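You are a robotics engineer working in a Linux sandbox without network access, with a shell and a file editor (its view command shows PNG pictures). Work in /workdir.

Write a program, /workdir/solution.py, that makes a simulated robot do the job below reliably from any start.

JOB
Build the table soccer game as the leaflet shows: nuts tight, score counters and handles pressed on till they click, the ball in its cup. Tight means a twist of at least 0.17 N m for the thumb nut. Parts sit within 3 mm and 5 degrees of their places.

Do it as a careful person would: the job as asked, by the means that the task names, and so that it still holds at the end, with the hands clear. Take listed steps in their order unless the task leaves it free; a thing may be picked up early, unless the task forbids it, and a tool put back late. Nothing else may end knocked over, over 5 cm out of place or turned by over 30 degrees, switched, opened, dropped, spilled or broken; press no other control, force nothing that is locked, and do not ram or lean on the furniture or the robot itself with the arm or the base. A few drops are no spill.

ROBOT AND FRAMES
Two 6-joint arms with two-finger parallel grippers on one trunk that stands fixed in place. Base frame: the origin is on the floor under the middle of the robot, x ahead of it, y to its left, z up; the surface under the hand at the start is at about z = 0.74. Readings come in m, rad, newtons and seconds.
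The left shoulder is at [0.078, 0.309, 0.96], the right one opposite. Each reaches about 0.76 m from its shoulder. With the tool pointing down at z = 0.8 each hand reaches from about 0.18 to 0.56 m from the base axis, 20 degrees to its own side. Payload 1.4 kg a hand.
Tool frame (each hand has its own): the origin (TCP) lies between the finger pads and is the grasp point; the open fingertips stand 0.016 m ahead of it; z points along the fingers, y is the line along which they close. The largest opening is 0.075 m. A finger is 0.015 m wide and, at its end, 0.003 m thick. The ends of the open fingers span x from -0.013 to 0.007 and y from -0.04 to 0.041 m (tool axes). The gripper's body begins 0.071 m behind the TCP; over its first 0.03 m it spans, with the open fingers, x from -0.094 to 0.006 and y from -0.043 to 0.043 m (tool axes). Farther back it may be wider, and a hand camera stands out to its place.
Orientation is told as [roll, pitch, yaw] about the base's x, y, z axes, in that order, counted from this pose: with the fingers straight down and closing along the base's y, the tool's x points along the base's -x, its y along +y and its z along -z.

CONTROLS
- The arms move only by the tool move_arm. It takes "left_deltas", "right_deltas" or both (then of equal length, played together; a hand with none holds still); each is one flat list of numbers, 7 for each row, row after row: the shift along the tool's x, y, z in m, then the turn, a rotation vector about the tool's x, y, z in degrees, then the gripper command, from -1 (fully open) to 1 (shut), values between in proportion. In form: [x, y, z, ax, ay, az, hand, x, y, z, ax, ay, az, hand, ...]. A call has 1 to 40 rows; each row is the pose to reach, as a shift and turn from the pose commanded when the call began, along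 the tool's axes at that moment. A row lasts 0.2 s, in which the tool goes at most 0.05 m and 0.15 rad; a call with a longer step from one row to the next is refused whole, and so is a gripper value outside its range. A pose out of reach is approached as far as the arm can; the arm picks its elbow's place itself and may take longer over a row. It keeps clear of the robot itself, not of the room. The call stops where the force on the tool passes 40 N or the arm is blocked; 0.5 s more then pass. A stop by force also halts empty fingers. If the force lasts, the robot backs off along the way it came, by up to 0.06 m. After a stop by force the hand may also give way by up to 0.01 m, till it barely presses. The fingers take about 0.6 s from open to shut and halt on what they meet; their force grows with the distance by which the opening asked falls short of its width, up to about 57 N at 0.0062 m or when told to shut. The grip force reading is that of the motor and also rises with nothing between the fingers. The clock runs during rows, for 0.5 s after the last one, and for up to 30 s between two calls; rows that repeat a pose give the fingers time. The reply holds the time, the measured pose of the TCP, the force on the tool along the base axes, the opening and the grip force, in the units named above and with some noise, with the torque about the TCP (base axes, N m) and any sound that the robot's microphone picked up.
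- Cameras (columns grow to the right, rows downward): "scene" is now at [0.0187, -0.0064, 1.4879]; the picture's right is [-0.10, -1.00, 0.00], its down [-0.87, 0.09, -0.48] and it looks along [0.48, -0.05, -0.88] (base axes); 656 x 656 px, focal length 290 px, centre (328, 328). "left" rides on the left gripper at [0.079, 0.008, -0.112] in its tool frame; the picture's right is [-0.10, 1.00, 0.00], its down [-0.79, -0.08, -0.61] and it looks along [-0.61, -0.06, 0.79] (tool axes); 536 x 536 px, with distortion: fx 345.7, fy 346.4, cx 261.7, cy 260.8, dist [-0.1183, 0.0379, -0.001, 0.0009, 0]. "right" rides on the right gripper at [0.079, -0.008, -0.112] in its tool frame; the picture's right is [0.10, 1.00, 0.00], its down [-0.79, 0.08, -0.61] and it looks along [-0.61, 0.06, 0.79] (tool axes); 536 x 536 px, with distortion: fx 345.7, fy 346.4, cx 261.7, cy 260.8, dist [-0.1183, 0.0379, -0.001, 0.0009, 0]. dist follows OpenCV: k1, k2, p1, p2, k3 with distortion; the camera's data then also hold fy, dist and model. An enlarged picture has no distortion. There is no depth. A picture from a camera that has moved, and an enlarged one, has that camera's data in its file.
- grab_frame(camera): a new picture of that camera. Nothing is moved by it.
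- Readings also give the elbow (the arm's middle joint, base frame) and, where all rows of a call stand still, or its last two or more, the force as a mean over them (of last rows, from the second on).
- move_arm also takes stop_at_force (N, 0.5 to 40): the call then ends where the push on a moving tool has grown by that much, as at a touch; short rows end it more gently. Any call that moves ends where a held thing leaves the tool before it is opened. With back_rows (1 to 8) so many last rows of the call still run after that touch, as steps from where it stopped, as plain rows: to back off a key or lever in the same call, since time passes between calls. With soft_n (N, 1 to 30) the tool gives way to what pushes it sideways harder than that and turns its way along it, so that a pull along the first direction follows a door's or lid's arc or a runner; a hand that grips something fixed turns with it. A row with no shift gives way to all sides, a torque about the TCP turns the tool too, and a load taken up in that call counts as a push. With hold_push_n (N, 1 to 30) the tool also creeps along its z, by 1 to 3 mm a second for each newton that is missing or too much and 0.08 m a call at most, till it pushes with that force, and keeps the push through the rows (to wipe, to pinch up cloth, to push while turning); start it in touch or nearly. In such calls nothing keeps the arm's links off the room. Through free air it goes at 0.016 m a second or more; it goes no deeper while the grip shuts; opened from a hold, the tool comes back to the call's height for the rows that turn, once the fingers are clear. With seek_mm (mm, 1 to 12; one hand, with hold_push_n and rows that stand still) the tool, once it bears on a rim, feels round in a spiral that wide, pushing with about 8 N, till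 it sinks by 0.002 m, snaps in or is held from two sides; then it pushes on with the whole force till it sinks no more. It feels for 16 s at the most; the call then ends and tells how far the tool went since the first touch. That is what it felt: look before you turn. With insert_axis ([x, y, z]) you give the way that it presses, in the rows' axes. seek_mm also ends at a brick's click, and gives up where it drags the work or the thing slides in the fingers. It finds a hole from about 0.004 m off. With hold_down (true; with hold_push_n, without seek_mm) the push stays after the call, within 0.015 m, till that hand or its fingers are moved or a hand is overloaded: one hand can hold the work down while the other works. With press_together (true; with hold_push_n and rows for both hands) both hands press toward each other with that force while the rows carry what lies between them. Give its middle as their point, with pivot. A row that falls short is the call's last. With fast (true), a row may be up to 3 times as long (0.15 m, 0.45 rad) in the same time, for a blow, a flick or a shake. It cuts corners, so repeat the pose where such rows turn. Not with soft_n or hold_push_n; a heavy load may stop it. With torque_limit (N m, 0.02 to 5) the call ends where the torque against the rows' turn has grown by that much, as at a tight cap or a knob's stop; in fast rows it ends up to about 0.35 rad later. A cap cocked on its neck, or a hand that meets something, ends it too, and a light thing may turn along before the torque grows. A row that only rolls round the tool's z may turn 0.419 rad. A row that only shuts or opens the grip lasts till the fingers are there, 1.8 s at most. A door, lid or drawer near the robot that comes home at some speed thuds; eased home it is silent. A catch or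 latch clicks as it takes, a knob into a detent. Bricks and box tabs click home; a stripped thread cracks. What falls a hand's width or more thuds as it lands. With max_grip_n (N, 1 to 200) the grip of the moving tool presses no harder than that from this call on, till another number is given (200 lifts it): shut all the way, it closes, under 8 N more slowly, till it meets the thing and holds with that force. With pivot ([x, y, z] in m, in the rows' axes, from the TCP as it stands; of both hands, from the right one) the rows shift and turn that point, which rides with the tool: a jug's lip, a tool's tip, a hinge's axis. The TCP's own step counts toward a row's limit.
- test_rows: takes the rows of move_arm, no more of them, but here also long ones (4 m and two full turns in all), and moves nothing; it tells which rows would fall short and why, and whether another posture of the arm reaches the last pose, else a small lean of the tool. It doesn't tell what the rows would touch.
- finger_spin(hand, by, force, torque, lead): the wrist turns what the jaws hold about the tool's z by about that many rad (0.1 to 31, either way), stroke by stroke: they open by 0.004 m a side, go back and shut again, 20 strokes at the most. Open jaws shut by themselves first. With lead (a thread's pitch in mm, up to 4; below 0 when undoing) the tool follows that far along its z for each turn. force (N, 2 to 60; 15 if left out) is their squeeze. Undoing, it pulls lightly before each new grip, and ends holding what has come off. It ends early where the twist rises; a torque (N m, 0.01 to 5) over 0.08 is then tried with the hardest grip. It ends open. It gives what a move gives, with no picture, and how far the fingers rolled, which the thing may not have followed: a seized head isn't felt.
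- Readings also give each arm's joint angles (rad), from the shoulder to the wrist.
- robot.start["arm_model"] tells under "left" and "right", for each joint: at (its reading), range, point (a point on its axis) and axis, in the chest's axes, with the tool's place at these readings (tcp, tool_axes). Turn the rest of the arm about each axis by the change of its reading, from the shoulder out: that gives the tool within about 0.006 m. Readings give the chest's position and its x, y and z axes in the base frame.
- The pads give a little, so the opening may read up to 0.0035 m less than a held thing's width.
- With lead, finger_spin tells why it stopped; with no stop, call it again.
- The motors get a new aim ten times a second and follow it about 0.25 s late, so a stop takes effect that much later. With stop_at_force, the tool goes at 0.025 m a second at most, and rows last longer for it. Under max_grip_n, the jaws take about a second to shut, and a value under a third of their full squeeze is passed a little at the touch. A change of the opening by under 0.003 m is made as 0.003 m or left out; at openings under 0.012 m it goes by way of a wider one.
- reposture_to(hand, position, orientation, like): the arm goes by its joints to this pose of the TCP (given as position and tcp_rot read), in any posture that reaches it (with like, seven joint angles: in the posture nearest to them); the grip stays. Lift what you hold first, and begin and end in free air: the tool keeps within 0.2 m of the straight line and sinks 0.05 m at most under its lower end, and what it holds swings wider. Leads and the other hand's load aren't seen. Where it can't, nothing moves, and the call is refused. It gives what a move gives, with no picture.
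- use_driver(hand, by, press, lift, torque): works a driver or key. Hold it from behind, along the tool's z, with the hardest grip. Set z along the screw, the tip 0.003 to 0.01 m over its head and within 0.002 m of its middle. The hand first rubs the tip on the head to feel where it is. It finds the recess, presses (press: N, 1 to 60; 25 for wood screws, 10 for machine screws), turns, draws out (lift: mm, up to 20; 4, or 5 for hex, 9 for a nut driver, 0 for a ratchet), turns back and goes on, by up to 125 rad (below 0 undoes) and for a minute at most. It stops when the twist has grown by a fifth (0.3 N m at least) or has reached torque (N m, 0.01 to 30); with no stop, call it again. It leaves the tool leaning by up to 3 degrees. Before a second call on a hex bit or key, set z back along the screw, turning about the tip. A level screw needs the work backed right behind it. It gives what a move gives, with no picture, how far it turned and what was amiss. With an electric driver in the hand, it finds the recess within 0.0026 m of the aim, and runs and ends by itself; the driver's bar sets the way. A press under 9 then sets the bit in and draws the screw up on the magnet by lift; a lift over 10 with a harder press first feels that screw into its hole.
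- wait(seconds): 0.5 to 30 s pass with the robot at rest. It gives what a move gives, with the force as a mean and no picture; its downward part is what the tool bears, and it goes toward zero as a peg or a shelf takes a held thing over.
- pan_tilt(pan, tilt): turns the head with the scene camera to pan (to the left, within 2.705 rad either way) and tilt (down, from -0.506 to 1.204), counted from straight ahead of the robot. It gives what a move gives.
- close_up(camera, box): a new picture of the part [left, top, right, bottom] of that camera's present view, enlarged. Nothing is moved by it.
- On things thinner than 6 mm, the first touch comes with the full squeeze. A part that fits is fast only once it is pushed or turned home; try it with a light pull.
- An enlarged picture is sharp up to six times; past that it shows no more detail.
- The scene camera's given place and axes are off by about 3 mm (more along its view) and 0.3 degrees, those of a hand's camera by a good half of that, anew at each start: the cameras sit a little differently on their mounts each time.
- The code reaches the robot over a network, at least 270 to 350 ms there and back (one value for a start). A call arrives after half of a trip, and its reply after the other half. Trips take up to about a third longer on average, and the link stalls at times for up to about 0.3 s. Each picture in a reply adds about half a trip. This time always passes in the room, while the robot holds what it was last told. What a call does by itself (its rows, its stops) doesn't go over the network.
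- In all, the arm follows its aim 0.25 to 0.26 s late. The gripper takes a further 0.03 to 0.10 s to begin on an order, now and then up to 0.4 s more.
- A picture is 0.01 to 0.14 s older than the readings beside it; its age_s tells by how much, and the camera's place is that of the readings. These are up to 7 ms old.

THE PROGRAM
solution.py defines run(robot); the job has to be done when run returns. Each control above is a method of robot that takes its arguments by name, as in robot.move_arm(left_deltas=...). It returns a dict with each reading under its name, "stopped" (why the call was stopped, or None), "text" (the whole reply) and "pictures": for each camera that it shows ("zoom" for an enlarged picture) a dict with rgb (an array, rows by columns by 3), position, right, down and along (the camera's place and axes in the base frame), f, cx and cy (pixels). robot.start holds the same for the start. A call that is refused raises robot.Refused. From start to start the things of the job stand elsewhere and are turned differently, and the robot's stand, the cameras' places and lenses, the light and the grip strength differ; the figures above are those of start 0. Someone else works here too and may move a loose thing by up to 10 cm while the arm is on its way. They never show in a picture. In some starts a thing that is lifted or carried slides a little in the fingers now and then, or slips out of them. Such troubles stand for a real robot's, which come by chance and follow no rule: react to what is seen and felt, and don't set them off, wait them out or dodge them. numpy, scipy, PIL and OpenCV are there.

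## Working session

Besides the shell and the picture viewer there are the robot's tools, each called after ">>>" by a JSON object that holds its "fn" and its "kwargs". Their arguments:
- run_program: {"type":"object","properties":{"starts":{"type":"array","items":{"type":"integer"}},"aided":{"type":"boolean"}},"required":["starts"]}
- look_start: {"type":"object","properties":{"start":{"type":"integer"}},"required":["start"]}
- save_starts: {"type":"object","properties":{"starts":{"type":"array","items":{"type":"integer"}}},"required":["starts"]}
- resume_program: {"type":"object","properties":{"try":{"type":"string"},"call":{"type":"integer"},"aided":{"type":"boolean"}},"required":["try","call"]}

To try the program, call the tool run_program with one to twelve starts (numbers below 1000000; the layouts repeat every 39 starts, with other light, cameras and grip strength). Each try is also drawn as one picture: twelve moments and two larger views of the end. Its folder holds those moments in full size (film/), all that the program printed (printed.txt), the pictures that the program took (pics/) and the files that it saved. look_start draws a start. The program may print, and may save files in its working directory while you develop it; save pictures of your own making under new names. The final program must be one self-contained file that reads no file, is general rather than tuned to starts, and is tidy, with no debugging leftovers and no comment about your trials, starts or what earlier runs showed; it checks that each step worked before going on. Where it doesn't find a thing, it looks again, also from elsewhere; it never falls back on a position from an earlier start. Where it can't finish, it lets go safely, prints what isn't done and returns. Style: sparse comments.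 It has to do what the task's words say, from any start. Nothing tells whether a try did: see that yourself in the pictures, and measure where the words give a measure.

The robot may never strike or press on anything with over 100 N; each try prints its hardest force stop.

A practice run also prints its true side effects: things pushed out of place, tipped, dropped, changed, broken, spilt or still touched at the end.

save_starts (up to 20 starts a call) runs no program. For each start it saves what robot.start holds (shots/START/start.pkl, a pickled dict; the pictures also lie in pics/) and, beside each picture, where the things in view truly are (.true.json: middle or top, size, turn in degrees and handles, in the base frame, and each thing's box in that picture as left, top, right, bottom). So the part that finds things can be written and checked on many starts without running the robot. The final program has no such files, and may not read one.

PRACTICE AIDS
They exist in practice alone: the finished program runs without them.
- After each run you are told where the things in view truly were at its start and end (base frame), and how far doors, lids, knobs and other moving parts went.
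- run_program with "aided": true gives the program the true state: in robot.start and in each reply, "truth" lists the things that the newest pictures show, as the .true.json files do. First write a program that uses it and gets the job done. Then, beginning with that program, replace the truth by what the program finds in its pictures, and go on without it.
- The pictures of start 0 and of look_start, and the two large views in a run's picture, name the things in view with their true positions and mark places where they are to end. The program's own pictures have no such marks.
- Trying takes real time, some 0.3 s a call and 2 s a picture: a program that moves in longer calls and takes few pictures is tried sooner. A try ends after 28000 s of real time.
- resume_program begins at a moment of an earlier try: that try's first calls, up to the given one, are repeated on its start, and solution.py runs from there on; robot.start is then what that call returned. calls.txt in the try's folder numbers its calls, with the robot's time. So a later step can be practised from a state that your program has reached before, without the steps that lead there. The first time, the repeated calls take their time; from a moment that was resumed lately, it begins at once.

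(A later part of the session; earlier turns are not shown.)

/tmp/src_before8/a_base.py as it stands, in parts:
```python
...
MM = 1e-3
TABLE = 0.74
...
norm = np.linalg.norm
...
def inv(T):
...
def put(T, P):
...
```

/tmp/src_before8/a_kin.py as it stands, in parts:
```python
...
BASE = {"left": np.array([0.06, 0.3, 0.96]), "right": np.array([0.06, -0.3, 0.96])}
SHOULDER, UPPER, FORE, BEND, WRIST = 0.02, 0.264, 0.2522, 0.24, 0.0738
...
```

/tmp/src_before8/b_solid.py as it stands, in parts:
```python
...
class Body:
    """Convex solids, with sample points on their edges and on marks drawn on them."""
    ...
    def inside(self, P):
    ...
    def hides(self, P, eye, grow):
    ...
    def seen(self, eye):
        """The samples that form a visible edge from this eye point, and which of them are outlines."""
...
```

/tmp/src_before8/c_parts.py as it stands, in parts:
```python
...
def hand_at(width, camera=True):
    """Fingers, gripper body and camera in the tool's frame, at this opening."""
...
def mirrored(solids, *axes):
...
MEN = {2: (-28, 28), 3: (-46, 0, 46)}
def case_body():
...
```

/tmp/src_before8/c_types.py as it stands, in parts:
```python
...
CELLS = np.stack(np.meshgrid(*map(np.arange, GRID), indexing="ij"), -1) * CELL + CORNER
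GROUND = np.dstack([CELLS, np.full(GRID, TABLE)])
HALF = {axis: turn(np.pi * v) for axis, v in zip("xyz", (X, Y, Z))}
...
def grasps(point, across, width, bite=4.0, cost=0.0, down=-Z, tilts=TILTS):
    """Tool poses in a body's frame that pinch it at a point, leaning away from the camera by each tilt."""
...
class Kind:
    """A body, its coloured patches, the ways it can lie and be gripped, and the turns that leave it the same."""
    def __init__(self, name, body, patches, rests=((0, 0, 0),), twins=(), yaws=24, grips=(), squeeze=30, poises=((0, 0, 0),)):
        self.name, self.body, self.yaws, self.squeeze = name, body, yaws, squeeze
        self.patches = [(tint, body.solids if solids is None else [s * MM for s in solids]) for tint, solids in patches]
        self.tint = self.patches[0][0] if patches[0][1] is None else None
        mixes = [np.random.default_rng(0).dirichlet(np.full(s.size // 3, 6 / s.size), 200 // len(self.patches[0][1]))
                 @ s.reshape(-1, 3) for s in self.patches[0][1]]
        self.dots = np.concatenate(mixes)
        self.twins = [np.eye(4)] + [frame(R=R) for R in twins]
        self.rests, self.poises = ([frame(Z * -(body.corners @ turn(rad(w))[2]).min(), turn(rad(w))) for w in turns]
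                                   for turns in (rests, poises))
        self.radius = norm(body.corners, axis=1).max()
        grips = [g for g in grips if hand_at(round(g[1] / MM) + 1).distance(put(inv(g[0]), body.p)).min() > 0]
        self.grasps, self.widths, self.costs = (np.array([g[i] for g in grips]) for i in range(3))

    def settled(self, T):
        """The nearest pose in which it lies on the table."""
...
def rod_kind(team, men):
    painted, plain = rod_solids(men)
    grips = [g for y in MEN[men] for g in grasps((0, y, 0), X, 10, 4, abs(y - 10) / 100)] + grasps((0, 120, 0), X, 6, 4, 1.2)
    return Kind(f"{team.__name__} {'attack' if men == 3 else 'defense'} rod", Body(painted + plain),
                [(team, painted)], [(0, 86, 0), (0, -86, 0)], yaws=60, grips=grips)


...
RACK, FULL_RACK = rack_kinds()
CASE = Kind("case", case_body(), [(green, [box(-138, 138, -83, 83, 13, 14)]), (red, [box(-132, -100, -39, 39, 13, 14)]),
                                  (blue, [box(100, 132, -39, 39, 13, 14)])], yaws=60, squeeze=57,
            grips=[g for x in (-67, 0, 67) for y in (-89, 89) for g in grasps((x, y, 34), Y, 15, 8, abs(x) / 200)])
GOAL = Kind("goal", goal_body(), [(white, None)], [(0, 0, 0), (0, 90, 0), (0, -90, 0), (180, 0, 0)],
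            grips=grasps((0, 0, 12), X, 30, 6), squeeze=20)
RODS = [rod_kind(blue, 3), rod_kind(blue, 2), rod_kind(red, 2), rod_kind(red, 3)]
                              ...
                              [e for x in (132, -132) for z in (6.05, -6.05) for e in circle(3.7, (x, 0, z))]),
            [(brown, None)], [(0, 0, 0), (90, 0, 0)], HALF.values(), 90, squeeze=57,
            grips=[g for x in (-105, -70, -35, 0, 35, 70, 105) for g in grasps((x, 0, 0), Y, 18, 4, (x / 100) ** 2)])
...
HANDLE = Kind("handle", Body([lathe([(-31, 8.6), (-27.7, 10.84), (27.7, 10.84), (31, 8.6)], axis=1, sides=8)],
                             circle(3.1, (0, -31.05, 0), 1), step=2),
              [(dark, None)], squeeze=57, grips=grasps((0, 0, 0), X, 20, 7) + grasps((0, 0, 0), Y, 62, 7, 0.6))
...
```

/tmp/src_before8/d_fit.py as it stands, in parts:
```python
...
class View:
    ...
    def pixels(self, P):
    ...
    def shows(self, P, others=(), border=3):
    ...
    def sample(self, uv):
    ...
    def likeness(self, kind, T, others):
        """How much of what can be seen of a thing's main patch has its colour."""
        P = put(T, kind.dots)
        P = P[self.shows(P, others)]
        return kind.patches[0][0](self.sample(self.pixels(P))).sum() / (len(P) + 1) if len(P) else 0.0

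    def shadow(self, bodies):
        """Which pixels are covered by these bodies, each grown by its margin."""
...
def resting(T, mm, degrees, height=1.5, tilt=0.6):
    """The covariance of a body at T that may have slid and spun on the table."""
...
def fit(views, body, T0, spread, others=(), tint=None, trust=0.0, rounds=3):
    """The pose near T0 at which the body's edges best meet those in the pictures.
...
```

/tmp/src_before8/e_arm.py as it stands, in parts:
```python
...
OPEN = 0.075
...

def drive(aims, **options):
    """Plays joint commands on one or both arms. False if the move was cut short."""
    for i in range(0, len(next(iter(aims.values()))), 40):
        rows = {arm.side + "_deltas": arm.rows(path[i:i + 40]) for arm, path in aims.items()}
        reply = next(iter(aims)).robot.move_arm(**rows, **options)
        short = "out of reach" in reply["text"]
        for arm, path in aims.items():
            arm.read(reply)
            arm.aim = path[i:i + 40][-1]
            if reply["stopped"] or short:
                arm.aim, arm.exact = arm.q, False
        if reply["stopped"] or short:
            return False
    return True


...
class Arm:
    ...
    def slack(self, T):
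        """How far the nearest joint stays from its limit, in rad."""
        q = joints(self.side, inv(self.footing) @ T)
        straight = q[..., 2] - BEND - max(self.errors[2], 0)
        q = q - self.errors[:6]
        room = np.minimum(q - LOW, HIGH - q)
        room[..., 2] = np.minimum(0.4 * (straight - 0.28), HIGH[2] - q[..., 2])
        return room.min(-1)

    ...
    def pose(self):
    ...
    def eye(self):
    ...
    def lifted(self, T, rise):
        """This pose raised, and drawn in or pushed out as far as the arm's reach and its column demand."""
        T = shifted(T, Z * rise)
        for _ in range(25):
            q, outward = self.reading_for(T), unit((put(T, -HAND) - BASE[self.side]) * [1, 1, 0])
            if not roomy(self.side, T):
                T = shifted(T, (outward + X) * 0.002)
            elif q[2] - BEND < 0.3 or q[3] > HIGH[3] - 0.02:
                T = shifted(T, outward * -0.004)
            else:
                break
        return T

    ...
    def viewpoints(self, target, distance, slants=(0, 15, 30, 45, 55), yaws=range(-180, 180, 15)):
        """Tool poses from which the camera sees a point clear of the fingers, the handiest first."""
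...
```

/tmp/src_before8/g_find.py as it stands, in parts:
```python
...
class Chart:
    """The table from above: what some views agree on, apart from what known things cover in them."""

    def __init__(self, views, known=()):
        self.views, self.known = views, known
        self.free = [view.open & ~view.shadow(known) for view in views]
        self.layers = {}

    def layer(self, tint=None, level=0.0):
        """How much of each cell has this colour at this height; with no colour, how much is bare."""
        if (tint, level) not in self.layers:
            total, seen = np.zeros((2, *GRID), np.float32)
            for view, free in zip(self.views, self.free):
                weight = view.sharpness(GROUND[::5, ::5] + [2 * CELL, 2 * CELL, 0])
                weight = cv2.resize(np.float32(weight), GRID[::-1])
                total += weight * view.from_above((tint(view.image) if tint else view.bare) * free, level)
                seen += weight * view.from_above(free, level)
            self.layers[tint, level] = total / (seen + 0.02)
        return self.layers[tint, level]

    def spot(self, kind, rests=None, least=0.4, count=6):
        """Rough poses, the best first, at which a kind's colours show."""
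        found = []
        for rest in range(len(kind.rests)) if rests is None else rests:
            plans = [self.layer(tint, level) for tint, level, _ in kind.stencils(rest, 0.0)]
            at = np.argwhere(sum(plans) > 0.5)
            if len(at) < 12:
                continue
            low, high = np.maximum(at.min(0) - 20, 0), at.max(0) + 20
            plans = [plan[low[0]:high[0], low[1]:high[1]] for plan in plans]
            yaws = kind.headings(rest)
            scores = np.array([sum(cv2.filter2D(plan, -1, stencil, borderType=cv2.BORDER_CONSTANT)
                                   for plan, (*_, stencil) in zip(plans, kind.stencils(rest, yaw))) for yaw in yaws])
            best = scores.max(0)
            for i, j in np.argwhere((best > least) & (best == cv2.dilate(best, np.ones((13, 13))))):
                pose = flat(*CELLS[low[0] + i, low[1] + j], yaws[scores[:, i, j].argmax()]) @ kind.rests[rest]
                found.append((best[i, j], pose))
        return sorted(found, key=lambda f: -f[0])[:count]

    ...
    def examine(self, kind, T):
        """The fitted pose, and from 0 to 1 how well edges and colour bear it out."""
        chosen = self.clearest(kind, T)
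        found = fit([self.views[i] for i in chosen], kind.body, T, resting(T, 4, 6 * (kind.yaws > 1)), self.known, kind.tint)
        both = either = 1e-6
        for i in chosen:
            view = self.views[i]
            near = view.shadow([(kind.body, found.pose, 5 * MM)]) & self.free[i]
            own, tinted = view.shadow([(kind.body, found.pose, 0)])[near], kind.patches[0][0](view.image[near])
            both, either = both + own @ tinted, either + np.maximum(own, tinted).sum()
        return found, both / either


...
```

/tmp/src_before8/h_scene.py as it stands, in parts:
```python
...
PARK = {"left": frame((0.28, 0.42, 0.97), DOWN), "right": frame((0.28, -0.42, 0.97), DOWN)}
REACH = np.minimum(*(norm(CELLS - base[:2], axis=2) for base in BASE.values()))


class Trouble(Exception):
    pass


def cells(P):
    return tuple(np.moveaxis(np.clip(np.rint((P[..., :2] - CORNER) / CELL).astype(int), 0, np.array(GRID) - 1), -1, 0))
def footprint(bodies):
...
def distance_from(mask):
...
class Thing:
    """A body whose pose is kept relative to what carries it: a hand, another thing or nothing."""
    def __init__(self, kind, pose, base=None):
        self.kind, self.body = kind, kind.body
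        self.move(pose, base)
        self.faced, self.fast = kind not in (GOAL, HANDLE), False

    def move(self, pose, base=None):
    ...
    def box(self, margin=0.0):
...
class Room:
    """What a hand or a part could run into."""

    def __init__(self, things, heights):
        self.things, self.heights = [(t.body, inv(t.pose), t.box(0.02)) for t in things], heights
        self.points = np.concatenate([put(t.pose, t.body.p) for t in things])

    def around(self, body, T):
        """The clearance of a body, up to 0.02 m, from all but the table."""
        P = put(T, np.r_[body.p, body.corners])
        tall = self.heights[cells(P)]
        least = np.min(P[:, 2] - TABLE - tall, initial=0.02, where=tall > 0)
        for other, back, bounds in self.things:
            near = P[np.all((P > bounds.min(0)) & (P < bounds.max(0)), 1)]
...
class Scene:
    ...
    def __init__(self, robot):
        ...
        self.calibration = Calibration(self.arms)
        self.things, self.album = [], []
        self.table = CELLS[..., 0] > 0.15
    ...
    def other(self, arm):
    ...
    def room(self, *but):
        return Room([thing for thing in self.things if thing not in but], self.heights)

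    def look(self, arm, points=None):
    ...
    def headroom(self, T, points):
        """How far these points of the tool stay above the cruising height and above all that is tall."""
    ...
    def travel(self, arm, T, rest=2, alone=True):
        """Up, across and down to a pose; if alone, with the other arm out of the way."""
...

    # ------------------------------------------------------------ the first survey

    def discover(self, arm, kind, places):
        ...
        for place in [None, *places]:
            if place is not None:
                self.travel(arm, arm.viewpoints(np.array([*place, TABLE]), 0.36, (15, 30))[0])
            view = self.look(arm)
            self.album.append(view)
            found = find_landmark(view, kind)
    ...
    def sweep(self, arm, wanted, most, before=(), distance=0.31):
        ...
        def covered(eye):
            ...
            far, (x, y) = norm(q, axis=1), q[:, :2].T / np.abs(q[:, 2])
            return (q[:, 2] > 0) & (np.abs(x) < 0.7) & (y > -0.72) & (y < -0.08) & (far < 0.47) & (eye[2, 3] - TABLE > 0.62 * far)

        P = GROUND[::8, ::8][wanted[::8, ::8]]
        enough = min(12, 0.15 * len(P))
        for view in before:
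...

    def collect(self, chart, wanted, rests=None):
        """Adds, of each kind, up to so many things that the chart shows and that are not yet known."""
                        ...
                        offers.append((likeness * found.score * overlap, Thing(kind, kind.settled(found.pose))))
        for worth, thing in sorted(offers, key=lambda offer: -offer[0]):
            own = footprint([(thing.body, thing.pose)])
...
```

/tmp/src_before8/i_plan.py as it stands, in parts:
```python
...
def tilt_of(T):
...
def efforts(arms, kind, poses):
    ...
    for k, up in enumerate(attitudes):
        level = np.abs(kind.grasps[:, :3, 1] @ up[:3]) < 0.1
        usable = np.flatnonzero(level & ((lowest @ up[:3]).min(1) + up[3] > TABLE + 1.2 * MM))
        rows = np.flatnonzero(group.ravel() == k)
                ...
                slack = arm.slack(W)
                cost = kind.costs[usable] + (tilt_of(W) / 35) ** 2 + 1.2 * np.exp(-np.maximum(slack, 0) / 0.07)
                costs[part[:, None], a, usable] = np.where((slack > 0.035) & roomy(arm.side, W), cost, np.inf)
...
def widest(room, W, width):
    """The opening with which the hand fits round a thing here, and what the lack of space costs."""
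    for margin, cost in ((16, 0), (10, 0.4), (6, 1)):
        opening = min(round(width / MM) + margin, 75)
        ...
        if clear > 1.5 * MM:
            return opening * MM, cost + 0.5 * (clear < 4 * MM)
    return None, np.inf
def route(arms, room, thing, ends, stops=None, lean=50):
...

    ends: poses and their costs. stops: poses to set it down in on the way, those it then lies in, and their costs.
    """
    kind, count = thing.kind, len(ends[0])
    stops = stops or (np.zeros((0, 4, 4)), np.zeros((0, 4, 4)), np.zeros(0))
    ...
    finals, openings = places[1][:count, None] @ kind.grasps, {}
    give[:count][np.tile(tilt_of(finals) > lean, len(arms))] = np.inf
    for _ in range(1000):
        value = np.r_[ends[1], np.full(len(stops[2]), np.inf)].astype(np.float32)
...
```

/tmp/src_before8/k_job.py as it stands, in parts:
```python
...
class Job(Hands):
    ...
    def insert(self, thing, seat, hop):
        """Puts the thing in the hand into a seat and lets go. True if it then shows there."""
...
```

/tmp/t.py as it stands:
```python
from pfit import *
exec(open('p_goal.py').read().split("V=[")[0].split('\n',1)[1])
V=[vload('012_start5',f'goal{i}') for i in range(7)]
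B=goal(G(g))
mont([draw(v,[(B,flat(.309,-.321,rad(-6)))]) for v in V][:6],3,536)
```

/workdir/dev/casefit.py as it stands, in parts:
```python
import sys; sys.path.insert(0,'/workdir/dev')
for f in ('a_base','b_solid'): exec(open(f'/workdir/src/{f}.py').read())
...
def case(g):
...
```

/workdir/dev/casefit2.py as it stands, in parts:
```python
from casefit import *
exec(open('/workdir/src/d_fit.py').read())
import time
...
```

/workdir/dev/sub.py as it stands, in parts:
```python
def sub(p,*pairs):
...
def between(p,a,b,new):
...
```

```bash
cd /workdir; cat dev/t.py; cat dev/t3.py; grep -c . runs/040_start*/log.txt; for s in 0 8 15; do echo == $s; grep -E "DONE|TROUBLE|stand|STOPPED|REFUSED" runs/040_start$s/log.txt | cut -c1-130 | head -24; done
```

```text
from env import *
import builtins
log=lambda *a: None
import env; env.log=log
S=state('034_start8/state0636.pkl'); S.lay_out()
def virtual(T,upto):
    S.case.move(T); S.things=[S.case]
    for seat in S.seats():
        if seat is upto: break
        L=seat.local
        if seat.kind is NUT: L=shifted(L,-Z*.006)
        if seat.kind is HANDLE: L=seat.rod.local@frame(Y*.1575)
        S.things.append(Thing(seat.kind,T@L,S.case))
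def best(seat,arms,rise=0):
    ends=S.case.pose@seat.ends; room=S.room()
    c=efforts(arms,seat.kind,ends); c2=efforts(arms,seat.kind,np.array([shifted(T,Z*rise) for T in ends])) if rise else c
    W=ends[:,None]@seat.kind.grasps; c=np.maximum(c,c2)+seat.costs[:,None]; c[np.tile(tilt_of(W)>seat.lean,len(arms))]=np.inf
    seen=set()
    for i in np.argsort(c.ravel()):
        n,g=divmod(i,c.shape[1]); g%=len(seat.kind.grasps)
        if np.isinf(c.ravel()[i]): break
        k=W[n,g].round(4).tobytes()
        if k in seen: continue
        seen.add(k)
        if widest(room,W[n,g],seat.kind.widths[g])[0]: return '%.1f'%c.ravel()[i]+('(%d,%d)'%(seat.costs[n]*3,tilt_of(W[n,g])) if seat.kind is BALL else '')
    return ' - '
if __name__=='__main__':
  for x,y,a in [(.39,-.21,20),(.385,-.19,25),(.38,-.18,30),(.375,-.17,35),(.38,-.2,30),(.37,-.17,40),(.395,-.24,30),(.4,-.26,40),(.395,-.26,60)]:
    T=flat(x,y,rad(a)); out=[]
    for seat in S.goals+S.counters:
        virtual(T,seat); out.append(best(seat,S.arms,seat.depth))
    virtual(T,S.rods[0]); out.append('L '+' '.join(best(slot(RODS[0],X_,0),[S.left]) for X_ in SLOTS))
    for seat in S.nuts:
        virtual(T,seat); A,p=stroke(S.arms,S.room(),put(T,seat.local[:3,3]-Z*.006)); out.append(A and '%s%d/%d'%(A.side[0],len(p)*6,tilt_of(p[0])))
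    print(x,y,a,'cost %.1f'%for_fitting(T),*out)
from t import *
offers=sorted(((for_fitting(flat(x,y,rad(a))),x,y,a) for x in np.arange(.36,.45,.005) for y in np.arange(-.28,-.12,.01) for a in range(-30,45,3)))
for c,x,y,a in offers[:3]+offers[20:400:45]:
    T=flat(x,y,rad(a)); out=[]
    for seat in S.goals+S.counters:
        virtual(T,seat); out.append(best(seat,S.arms,seat.depth))
    virtual(T,S.rods[0]); out.append('L '+' '.join(best(slot(RODS[0],X_,0),[S.left]) for X_ in SLOTS))
    for seat in S.nuts:
        virtual(T,seat); A,p=stroke(S.arms,S.room(),put(T,seat.local[:3,3]-Z*.006)); out.append(A and '%s%d/%d'%(A.side[0],len(p)*6,tilt_of(p[0])))
    print('%.2f %.3f %.3f %d'%(c,x,y,a),*out)
runs/040_start0/log.txt:262
runs/040_start1/log.txt:868
runs/040_start15/log.txt:308
runs/040_start8/log.txt:644
== 0
[65 144s] stand 2.7604319428766724 [ 405. -210.] 3.0000000000000004
[144 331s] DONE goal
[173 394s] DONE goal
[209 465s] DONE red defense rod
[243 532s] DONE red attack rod
[297 644s] DONE blue attack rod
[309 676s] TROUBLE the case is not where it was
[393 867s] TROUBLE a blue defense rod was not found
[452 987s] TROUBLE a blue defense rod was not found
[512 1111s] TROUBLE a blue defense rod was not found
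[572 1234s] TROUBLE a blue defense rod was not found
[632 1358s] TROUBLE a blue defense rod was not found
== 8
[62 134s] stand 2.8882024717006587 [ 400. -190.] 12.0
[141 308s] DONE goal
[166 359s] DONE goal
[196 419s] DONE red defense rod
[222 472s] DONE red attack rod
[285 603s] DONE blue attack rod
[355 751s] DONE blue defense rod
[378 796s] DONE side rail
[388 825s] STOPPED move_arm stopped in row 24 (left hand): the held thing left the tool; the commanded pose is now the measured on
[390 827s] TROUBLE the side rail was dropped
[535 1185s] TROUBLE it does not stay in its place
[663 1535s] TROUBLE it does not stay in its place
[791 1883s] TROUBLE it does not stay in its place
[923 2234s] TROUBLE it does not stay in its place
[1063 2583s] TROUBLE it does not stay in its place
== 15
[59 133s] stand 2.0789786240854475 [ 405. -210.] -177.00000000000003
[115 270s] DONE goal
[141 328s] DONE goal
[208 473s] DONE red defense rod
[266 600s] DONE red attack rod
[324 733s] TROUBLE it did not go in
[405 922s] TROUBLE a blue attack rod was not found
[471 1064s] TROUBLE a blue attack rod was not found
[535 1205s] TROUBLE a blue attack rod was not found
[601 1348s] TROUBLE a blue attack rod was not found
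[667 1491s] TROUBLE a blue attack rod was not found
```

```bash
cd /workdir; grep -E "  stroke|STOPPED" runs/040_start1/log.txt | cut -c1-140 | sed -n '1,13p;24,56p'; grep -vE "  fit " runs/040_start1/log.txt | sed -n '/^\[1209 /,/^\[1267 /p' | cut -c1-170
```

```text
[509 1087s]   stroke 0 miss [-0.07  1.01 -1.63] width 24.0 lag 0.30 twist -0.09 squeeze 25 height 6.0 score 0.63
[517 1104s]   stroke 1 miss [ 0.44 -0.21  1.47] width 23.8 lag 0.45 twist -0.02 squeeze 25 height 5.3 score 0.66
[525 1121s]   stroke 2 miss [0.67 0.29 0.35] width 23.3 lag 0.56 twist 0.02 squeeze 25 height 4.6 score 0.67
[534 1138s]   stroke 3 miss [0.13 0.05 2.22] width 23.5 lag 0.61 twist 0.02 squeeze 25 height 4.0 score 0.66
[543 1155s]   stroke 4 miss [ 0.66 -1.26  1.09] width 23.5 lag 0.08 twist -0.08 squeeze 25 height 3.5 score 0.62
[551 1172s]   stroke 5 miss [ 0.31 -0.32  2.08] width 24.0 lag 0.25 twist -0.04 squeeze 25 height 2.9 score 0.63
[560 1188s]   stroke 6 miss [0.2  0.14 1.05] width 24.0 lag 0.01 twist -0.08 squeeze 25 height 2.4 score 0.61
[568 1205s]   stroke 7 miss [0.5  0.81 0.95] width 24.0 lag 0.38 twist 0.00 squeeze 25 height 1.9 score 0.65
[576 1222s]   stroke 8 miss [1.25 0.6  1.83] width 23.8 lag 0.68 twist 0.05 squeeze 25 height 1.2 score 0.67
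[585 1239s]   stroke 9 miss [0.22 1.22 2.09] width 23.3 lag 1.66 twist 0.22 squeeze 25 height 0.7 score 0.70
[594 1256s]   stroke 10 miss [-0.26  0.69  1.59] width 23.1 lag 1.88 twist 0.25 squeeze 33 height 0.7 score 0.68
[658 1402s]   stroke 0 miss [-0.76  2.28  1.72] width 23.5 lag 0.60 twist -0.04 squeeze 25 height 6.0 score 0.72
[667 1419s]   stroke 1 miss [-0.94 -0.67  0.37] width 24.0 lag 0.77 twist 0.01 squeeze 25 height 5.1 score 0.73
[813 1720s]   stroke 1 miss [-1.54 -2.84 -1.13] width 24.0 lag 0.45 twist -0.04 squeeze 25 height 6.0 score 0.84
[821 1733s]   stroke 2 miss [-1.97 -3.29 -2.64] width 24.0 lag 0.87 twist 0.05 squeeze 25 height 5.6 score 0.85
[829 1746s]   stroke 3 miss [-1.15 -1.76 -1.56] width 23.8 lag 0.75 twist 0.01 squeeze 25 height 5.3 score 0.84
[837 1759s]   stroke 4 miss [-1.61 -2.77 -2.89] width 23.1 lag 0.79 twist 0.01 squeeze 25 height 5.0 score 0.85
[845 1772s]   stroke 5 miss [ 1.85 -0.75  4.61] width 23.5 lag 0.39 twist -0.06 squeeze 25 height 4.5 score 0.84
[853 1786s]   stroke 6 miss [-2.39 -2.41 -3.5 ] width 23.8 lag 0.89 twist 0.03 squeeze 25 height 4.3 score 0.84
[861 1799s]   stroke 7 miss [-1.45 -3.52 -3.62] width 24.0 lag 0.31 twist -0.08 squeeze 25 height 3.9 score 0.83
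[869 1812s]   stroke 8 miss [-1.61 -2.99 -0.5 ] width 24.0 lag 0.76 twist 0.00 squeeze 25 height 3.7 score 0.84
[877 1825s]   stroke 9 miss [-2.01 -3.36 -1.77] width 23.8 lag 0.44 twist -0.05 squeeze 25 height 3.3 score 0.83
[885 1839s]   stroke 10 miss [-0.67 -1.56 -1.85] width 23.1 lag 0.59 twist -0.03 squeeze 25 height 3.1 score 0.82
[893 1852s]   stroke 11 miss [-1.77 -2.42 -2.04] width 23.3 lag 0.68 twist 0.00 squeeze 25 height 2.7 score 0.83
[901 1865s]   stroke 12 miss [-1.86 -2.98 -2.09] width 23.8 lag 1.00 twist 0.06 squeeze 25 height 2.3 score 0.81
[909 1878s]   stroke 13 miss [-0.11 -2.3  -1.77] width 24.0 lag 0.57 twist -0.02 squeeze 25 height 1.9 score 0.82
[917 1892s]   stroke 14 miss [-2.24 -2.4  -2.62] width 24.0 lag 0.75 twist 0.01 squeeze 25 height 1.5 score 0.88
[926 1906s]   stroke 15 miss [-1.13 -1.24 -1.97] width 23.8 lag 0.77 twist 0.01 squeeze 25 height 1.4 score 0.88
[934 1919s]   stroke 16 miss [ 1.1  -0.55  1.35] width 23.1 lag 0.51 twist -0.03 squeeze 33 height 1.2 score 0.88
[942 1932s]   stroke 17 miss [-2.1  -2.49 -2.91] width 23.1 lag 0.83 twist 0.02 squeeze 41 height 0.8 score 0.91
[950 1944s]   stroke 18 miss [-2.27 -3.84 -3.65] width 23.3 lag 1.31 twist 0.11 squeeze 49 height 0.5 score 0.95
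[954 1954s] STOPPED move_arm stopped in row 11 (right hand): the held thing left the tool; the commanded pose is now the measured one
[971 1986s] STOPPED move_arm stopped in row 9 (right hand): the held thing left the tool; the commanded pose is now the measured one
[994 2025s] STOPPED move_arm stopped in row 10 (right hand): the held thing left the tool; the commanded pose is now the measured one
[1011 2057s] STOPPED move_arm stopped in row 10 (right hand): the held thing left the tool; the commanded pose is now the measured one
[1035 2098s]   stroke 0 miss [-0.16 -0.48 -1.56] width 24.0 lag 1.63 twist 0.14 squeeze 25 height 0.6 score 0.82
[1043 2112s]   stroke 1 miss [1.16 0.06 1.03] width 23.8 lag 2.52 twist 0.30 squeeze 33 height 0.8 score 0.77
[1097 2228s]   stroke 0 miss [ 2.03  1.37 -0.26] width 24.0 lag 0.51 twist -0.05 squeeze 25 height 6.3 score 0.79
[1105 2245s]   stroke 1 miss [ 1.02  0.52 -0.5 ] width 23.3 lag 0.46 twist -0.03 squeeze 25 height 5.7 score 0.76
[1114 2262s]   stroke 2 miss [-0.45  1.83 -0.64] width 24.0 lag 0.85 twist 0.06 squeeze 25 height 5.0 score 0.77
[1122 2279s]   stroke 3 miss [ 0.12 -0.15  0.52] width 24.0 lag 0.57 twist -0.01 squeeze 25 height 4.3 score 0.78
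[1130 2296s]   stroke 4 miss [-0.48  1.85 -0.66] width 23.1 lag 0.55 twist -0.00 squeeze 25 height 3.8 score 0.80
[1138 2312s]   stroke 5 miss [-0.07  0.2  -0.28] width 23.8 lag 0.33 twist -0.04 squeeze 25 height 3.2 score 0.77
[1147 2330s]   stroke 6 miss [0.41 0.81 0.57] width 24.0 lag 0.76 twist 0.04 squeeze 25 height 2.6 score 0.77
[1155 2346s]   stroke 7 miss [ 0.19 -0.45  0.19] width 23.3 lag 0.58 twist 0.00 squeeze 25 height 1.9 score 0.79
[1163 2363s]   stroke 8 miss [ 0.74 -1.   -0.94] width 23.8 lag 0.86 twist 0.05 squeeze 25 height 1.4 score 0.83
[1209 2468s] route red score counter 1 hops 2.8 left 6 checks [ 262.29 -196.6 ] tilts 15.0 15.0
[1214 2481s]   hover [ 3.65 -1.56  2.31  0.27  1.29  0.22]
[1216 2485s]   hover [-0.03  0.49 -0.72 -0.09  0.5  -0.22]
[1217 2493s]   at grasp [-0.03  1.15  0.17  0.09  0.69 -0.25]
[1219 2495s]   width 13.0 13.8 [ 0.26  1.13  0.52  0.2   0.69 -0.25]
[1225 2505s]   peck 0 sunk -3.3 track [-0.35  0.16  1.8 ] off [-2.38 -0.34 10.3  -0.99  0.18 -0.15]
[1228 2511s]   peck 0 sunk -8.8 track [ 0.45 -2.2   5.64] off [ 1.6   0.11 15.83  0.38 -0.17 -0.24]
[1231 2517s]   peck 7 sunk -2.4 track [-1.53 -0.07  2.4 ] off [-0.37 -1.51  9.45 -0.71 -0.35  0.19]
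[1234 2522s]   peck 7 sunk -0.9 track [-0.18 -0.07  1.08] off [ 1.42  0.35  7.91 -0.72  0.28  0.05]
[1237 2528s]   peck 7 sunk 4.0 track [-0.92  0.54 -3.41] off [ 0.79  1.21  3.05  0.12  0.35 -0.1 ]
[1240 2531s]   slide 2.8 [ 0.73  1.11  2.79 -0.03 -0.04  0.08]
[1243 2534s]   slide 2.5 [ 0.64  0.94  2.48  0.21 -0.43  0.18]
[1246 2539s]   slide 2.4 [ 0.31  0.87  2.44  0.41 -0.47  0.26]
[1249 2544s]   slide 2.3 [ 0.44  0.88  2.34  0.3  -0.58 -0.8 ]
[1252 2549s]   slide 2.4 [ 0.44  0.76  2.4   0.59 -0.5  -0.39]
[1253 2552s] TROUBLE it did not go in
[1258 2562s]   laid [-3.29 -0.23  0.54  0.08  0.8  -0.1 ]
[1267 2579s] route red score counter 1 hops 2.7 left 6 checks [ 259.18 -195.86] tilts 15.0 15.0
```

```bash
cd /workdir; cp -r src /tmp/src_before9; cat > /tmp/e1.py <<'EOF'
import sys; sys.path.insert(0,'/workdir/dev')
from sub import *
sub('c_types.py',
'''        self.tint = self.patches[0][0] if patches[0][1] is None else None
''','''        self.tint = self.patches[0][0] if patches[0][1] is None else None
        self.paint = body if self.tint else Body(patches[0][1], step=100)
''',
'''abs(y - 10) / 100)] + grasps((0, 120, 0), X, 6, 4, 1.2)
''','''abs(y - 10) / 100)]
    grips += [g for y in np.convolve(MEN[men], [0.5, 0.5], "valid") for down in (X, -X) for g in grasps((0, y, 0), Z, 6, 3.5, 0.5, down)]
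''',
'''[(0, 86, 0), (0, -86, 0)], yaws=60,''','''[(0, 86, 0), (0, -86, 0), (0, 0, 0)], yaws=120,''',
'''CASE = Kind("case", case_body(), [(green, [box(-138, 138, -83, 83, 13, 14)]), (red, [box(-132, -100, -39, 39, 13, 14)]),
                                  (blue, [box(100, 132, -39, 39, 13, 14)])], yaws=60, squeeze=57,
''','''PITCH = [box(-98, 98, -42, 42, 14.1, 14.4)] + mirrored([box(-138, 138, 42, 83, 14.1, 14.4)], 1)
CASE = Kind("case", case_body(), [(green, PITCH), (red, [box(-132, -100, -39, 39, 13, 14)]),
                                  (blue, [box(100, 132, -39, 39, 13, 14)])], yaws=60, squeeze=57,
''',
'''[(brown, None)], [(0, 0, 0), (90, 0, 0)], HALF.values(), 90, squeeze=57,''','''[(brown, None)], twins=HALF.values(), yaws=90, squeeze=57,''')
sub('d_fit.py',
'''        """How much of what can be seen of a thing's main patch has its colour."""
        P = put(T, kind.dots)
        P = P[self.shows(P, others)]
        return kind.patches[0][0](self.sample(self.pixels(P))).sum() / (len(P) + 1) if len(P) else 0.0
''','''        """How much of what can be seen of a thing's main patch has its colour, and how much of it can be seen."""
        P = put(T, kind.dots)
        shown = self.shows(P, others + [(kind.body, T, 0)] * (kind is CASE))
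        return (kind.patches[0][0](self.sample(self.pixels(P)))[shown].sum() + 5) / (shown.sum() + 10), shown.mean()
''')
sub('e_arm.py',
'''0.4 * (straight - 0.28)''','''0.4 * (straight - 0.4)''',
'''elif q[2] - BEND < 0.3 or''','''elif q[2] - BEND < 0.42 or''',
'''        reply = next(iter(aims)).robot.move_arm(**rows, **options)
''','''        robot = next(iter(aims)).robot
        try:
            reply = robot.move_arm(**rows, **options)
        except robot.Refused as refusal:
            raise Trouble(f"a move was refused: {refusal}")
''',
'''def drive(aims, **options):''','''class Trouble(Exception):
    pass


def drive(aims, **options):''')
sub('g_find.py',
'''    """The table from above: what some views agree on, apart from what known things cover in them."""

    def __init__(self, views, known=()):
        self.views, self.known = views, known
        self.free = [view.open & ~view.shadow(known) for view in views]
''','''    """The table from above: what some views agree on, apart from what known things cover in them.

    A base is a known thing that is searched like the table.
    """

    def __init__(self, views, known=(), base=None):
        self.views, self.known, self.base = views, known, base
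        covers = [other for other in known if base is None or other[0] is not base.body]
        self.free = [view.open & ~view.shadow(covers) for view in views]
''',
'''    def spot(self, kind, rests=None, least=0.4, count=6):
        """Rough poses, the best first, at which a kind's colours show."""''','''    def spot(self, kind, rests=None, least=0.4, count=6, floor=0.0):
        """Rough poses, the best first, at which a kind's colours show if it lies so high above the table."""''',
'''self.layer(tint, level) for tint, level, _ in''','''self.layer(tint, level + floor) for tint, level, _ in''',
'''yaws[scores[:, i, j].argmax()]) @''','''yaws[scores[:, i, j].argmax()], TABLE + floor) @''',
'''        found = fit([self.views[i] for i in chosen], kind.body, T, resting(T, 4, 6 * (kind.yaws > 1)), self.known, kind.tint)
''','''        spread = resting(T, 4, 6 * (kind.yaws > 1), *(7, 6) * bool(self.base))
        found = fit([self.views[i] for i in chosen], kind.body, T, spread, self.known, kind.tint)
''',
'''view.shadow([(kind.body, found.pose, 0)])[near]''','''view.shadow([(kind.paint, found.pose, 0)])[near]''')
sub('h_scene.py',
'''class Trouble(Exception):
    pass


''','',
'''REACH = np.minimum(*(norm(CELLS - base[:2], axis=2) for base in BASE.values()))
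''','''REACH = np.minimum(*(norm(CELLS - base[:2], axis=2) for base in BASE.values()))
BLOCK = Body([box(-150, 150, -95, 95, -1, 58)], step=100)
''',
'''        self.faced, self.fast = kind not in (GOAL, HANDLE), False
''','''        self.faced, self.fast, self.doubts = kind not in (GOAL, HANDLE), False, 0
''',
'''    """What a hand or a part could run into."""

    def __init__(self, things, heights):
        self.things, self.heights = [(t.body, inv(t.pose), t.box(0.02)) for t in things], heights
''','''    """What a hand or a part could run into, and the hand poses at which something went amiss."""

    def __init__(self, things, heights, misses):
        self.things, self.heights, self.misses = [(t.body, inv(t.pose), t.box(0.02)) for t in things], heights, misses
''',
'''self.things, self.album = [], []''','''self.things, self.album, self.misses = [], [], []''',
'''if thing not in but], self.heights)''','''if thing not in but], self.heights, self.misses)''',
'''    # ------------------------------------------------------------ the first survey
''','''    def nearest(self, point):
        return sorted(self.arms, key=lambda arm: norm(BASE[arm.side] - point) + 0.2 * norm(arm.pose[:3, 3] - point))

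    def overlook(self, point, distance, count=1, arms=None, slants=(0, 15, 30, 45, 55)):
        """Takes an empty hand to look at a point, from so many sides."""
        views = []
        for arm in arms or self.nearest(point):
            for T in arm.viewpoints(point, distance, slants):
                apart = all(norm((T @ arm.eye - view.pose)[:3, 3]) > 0.4 * distance for view in views)
                if len(views) < count and apart and self.headroom(T, hand_at(75).corners) > -0.015:
                    arm.opening = OPEN
                    self.travel(arm, T)
                    views.append(self.look(arm))
            if views:
                return views
        raise Trouble("a place cannot be looked at")

    # ------------------------------------------------------------ the first survey
''',
'''            if place is not None:
                self.travel(arm, arm.viewpoints(np.array([*place, TABLE]), 0.36, (15, 30))[0])
            view = self.look(arm)
''','''            view = self.overlook(np.array([*place, TABLE]), 0.36, 1, [arm], (15, 30))[0] if place else self.look(arm)
''',
'''            return (q[:, 2] > 0) & (np.abs(x) < 0.7) & (y > -0.72) & (y < -0.08) & (far < 0.47) & (eye[2, 3] - TABLE > 0.62 * far)

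        P = GROUND[::8, ::8][wanted[::8, ::8]]
''','''            shown = (q[:, 2] > 0) & (np.abs(x) < 0.7) & (y > -0.72) & (y < -0.08) & (far < 0.47) & (eye[2, 3] - TABLE > 0.62 * far)
            q = put(back, P[shown])
            shown[shown] = BLOCK.inside(q) | ~BLOCK.hides(q, put(back, eye[:3, 3]), 0)
            return shown

        P, back = GROUND[::8, ::8][wanted[::8, ::8]], inv(self.case.pose)
''')
between('h_scene.py','    def collect(self','        for worth, thing in sorted','''    def collect(self, chart, wanted, rests=None, floors=(0.0,)):
        """Adds, of each kind, up to so many things that the chart shows and that are not yet known."""
        offers, added, base = [], [], chart.base
        allowed = distance_from(footprint([(base.body, base.pose)]) if base else self.table) < 0.01
        for (kind, count), floor in itertools.product(wanted.items(), floors):
            spots = [spot for spot in chart.spot(kind, rests, count=100, floor=floor) if allowed[cells(spot[1][:3, 3])]]
            for likeness, T in spots[:count + (3 if base else 14)]:
                found, overlap = chart.examine(kind, T)
                if found.score > (0.45 if base else 0.3) and overlap > 0.5:
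                    offers.append((likeness * found.score * overlap, Thing(kind, found.pose if base else kind.settled(found.pose), base)))
''')
sub('i_plan.py',
'''        level = np.abs(kind.grasps[:, :3, 1] @ up[:3]) < 0.1
        usable = np.flatnonzero(level & (''','''        askew = np.abs(kind.grasps[:, :3, 1] @ up[:3])
        usable = np.flatnonzero((askew < 0.3) & (''',
'''                cost = kind.costs[usable] + (tilt''','''                cost = kind.costs[usable] + 40 * askew[usable] ** 2 + (tilt''',
'''    """The opening with which the hand fits round a thing here, and what the lack of space costs."""
''','''    """The opening with which the hand fits round a thing here, and what the lack of space and earlier misses cost."""
    misses = sum(norm(W[:3, 3] - M[:3, 3]) < 0.025 and norm(W[:3, :3] - M[:3, :3]) < 0.4 for M in room.misses)
''',
'''cost + 0.5 * (clear < 4 * MM)''','''cost + 0.5 * (clear < 4 * MM) + 1.2 * misses''',
'''    ends: poses and their costs. stops: poses to set it down in on the way, those it then lies in, and their costs.
''','''    ends: poses and their costs. stops: poses to set it down in on the way, those it then lies in, and their costs.
    The hand leans by no more than the lean at the ends, and wherever it sets a rod down.
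''',
'''    give[:count][np.tile(tilt_of(finals) > lean, len(arms))] = np.inf
''','''    leans = np.tile(tilt_of(places[1][:, None] @ kind.grasps if kind in RODS else finals), len(arms)) / lean
    give[:len(leans)] += np.where(leans > 1.01, np.inf, 1.5 * leans ** 2)
''')
EOF
python3 /tmp/e1.py
```

```text
(no output)
```

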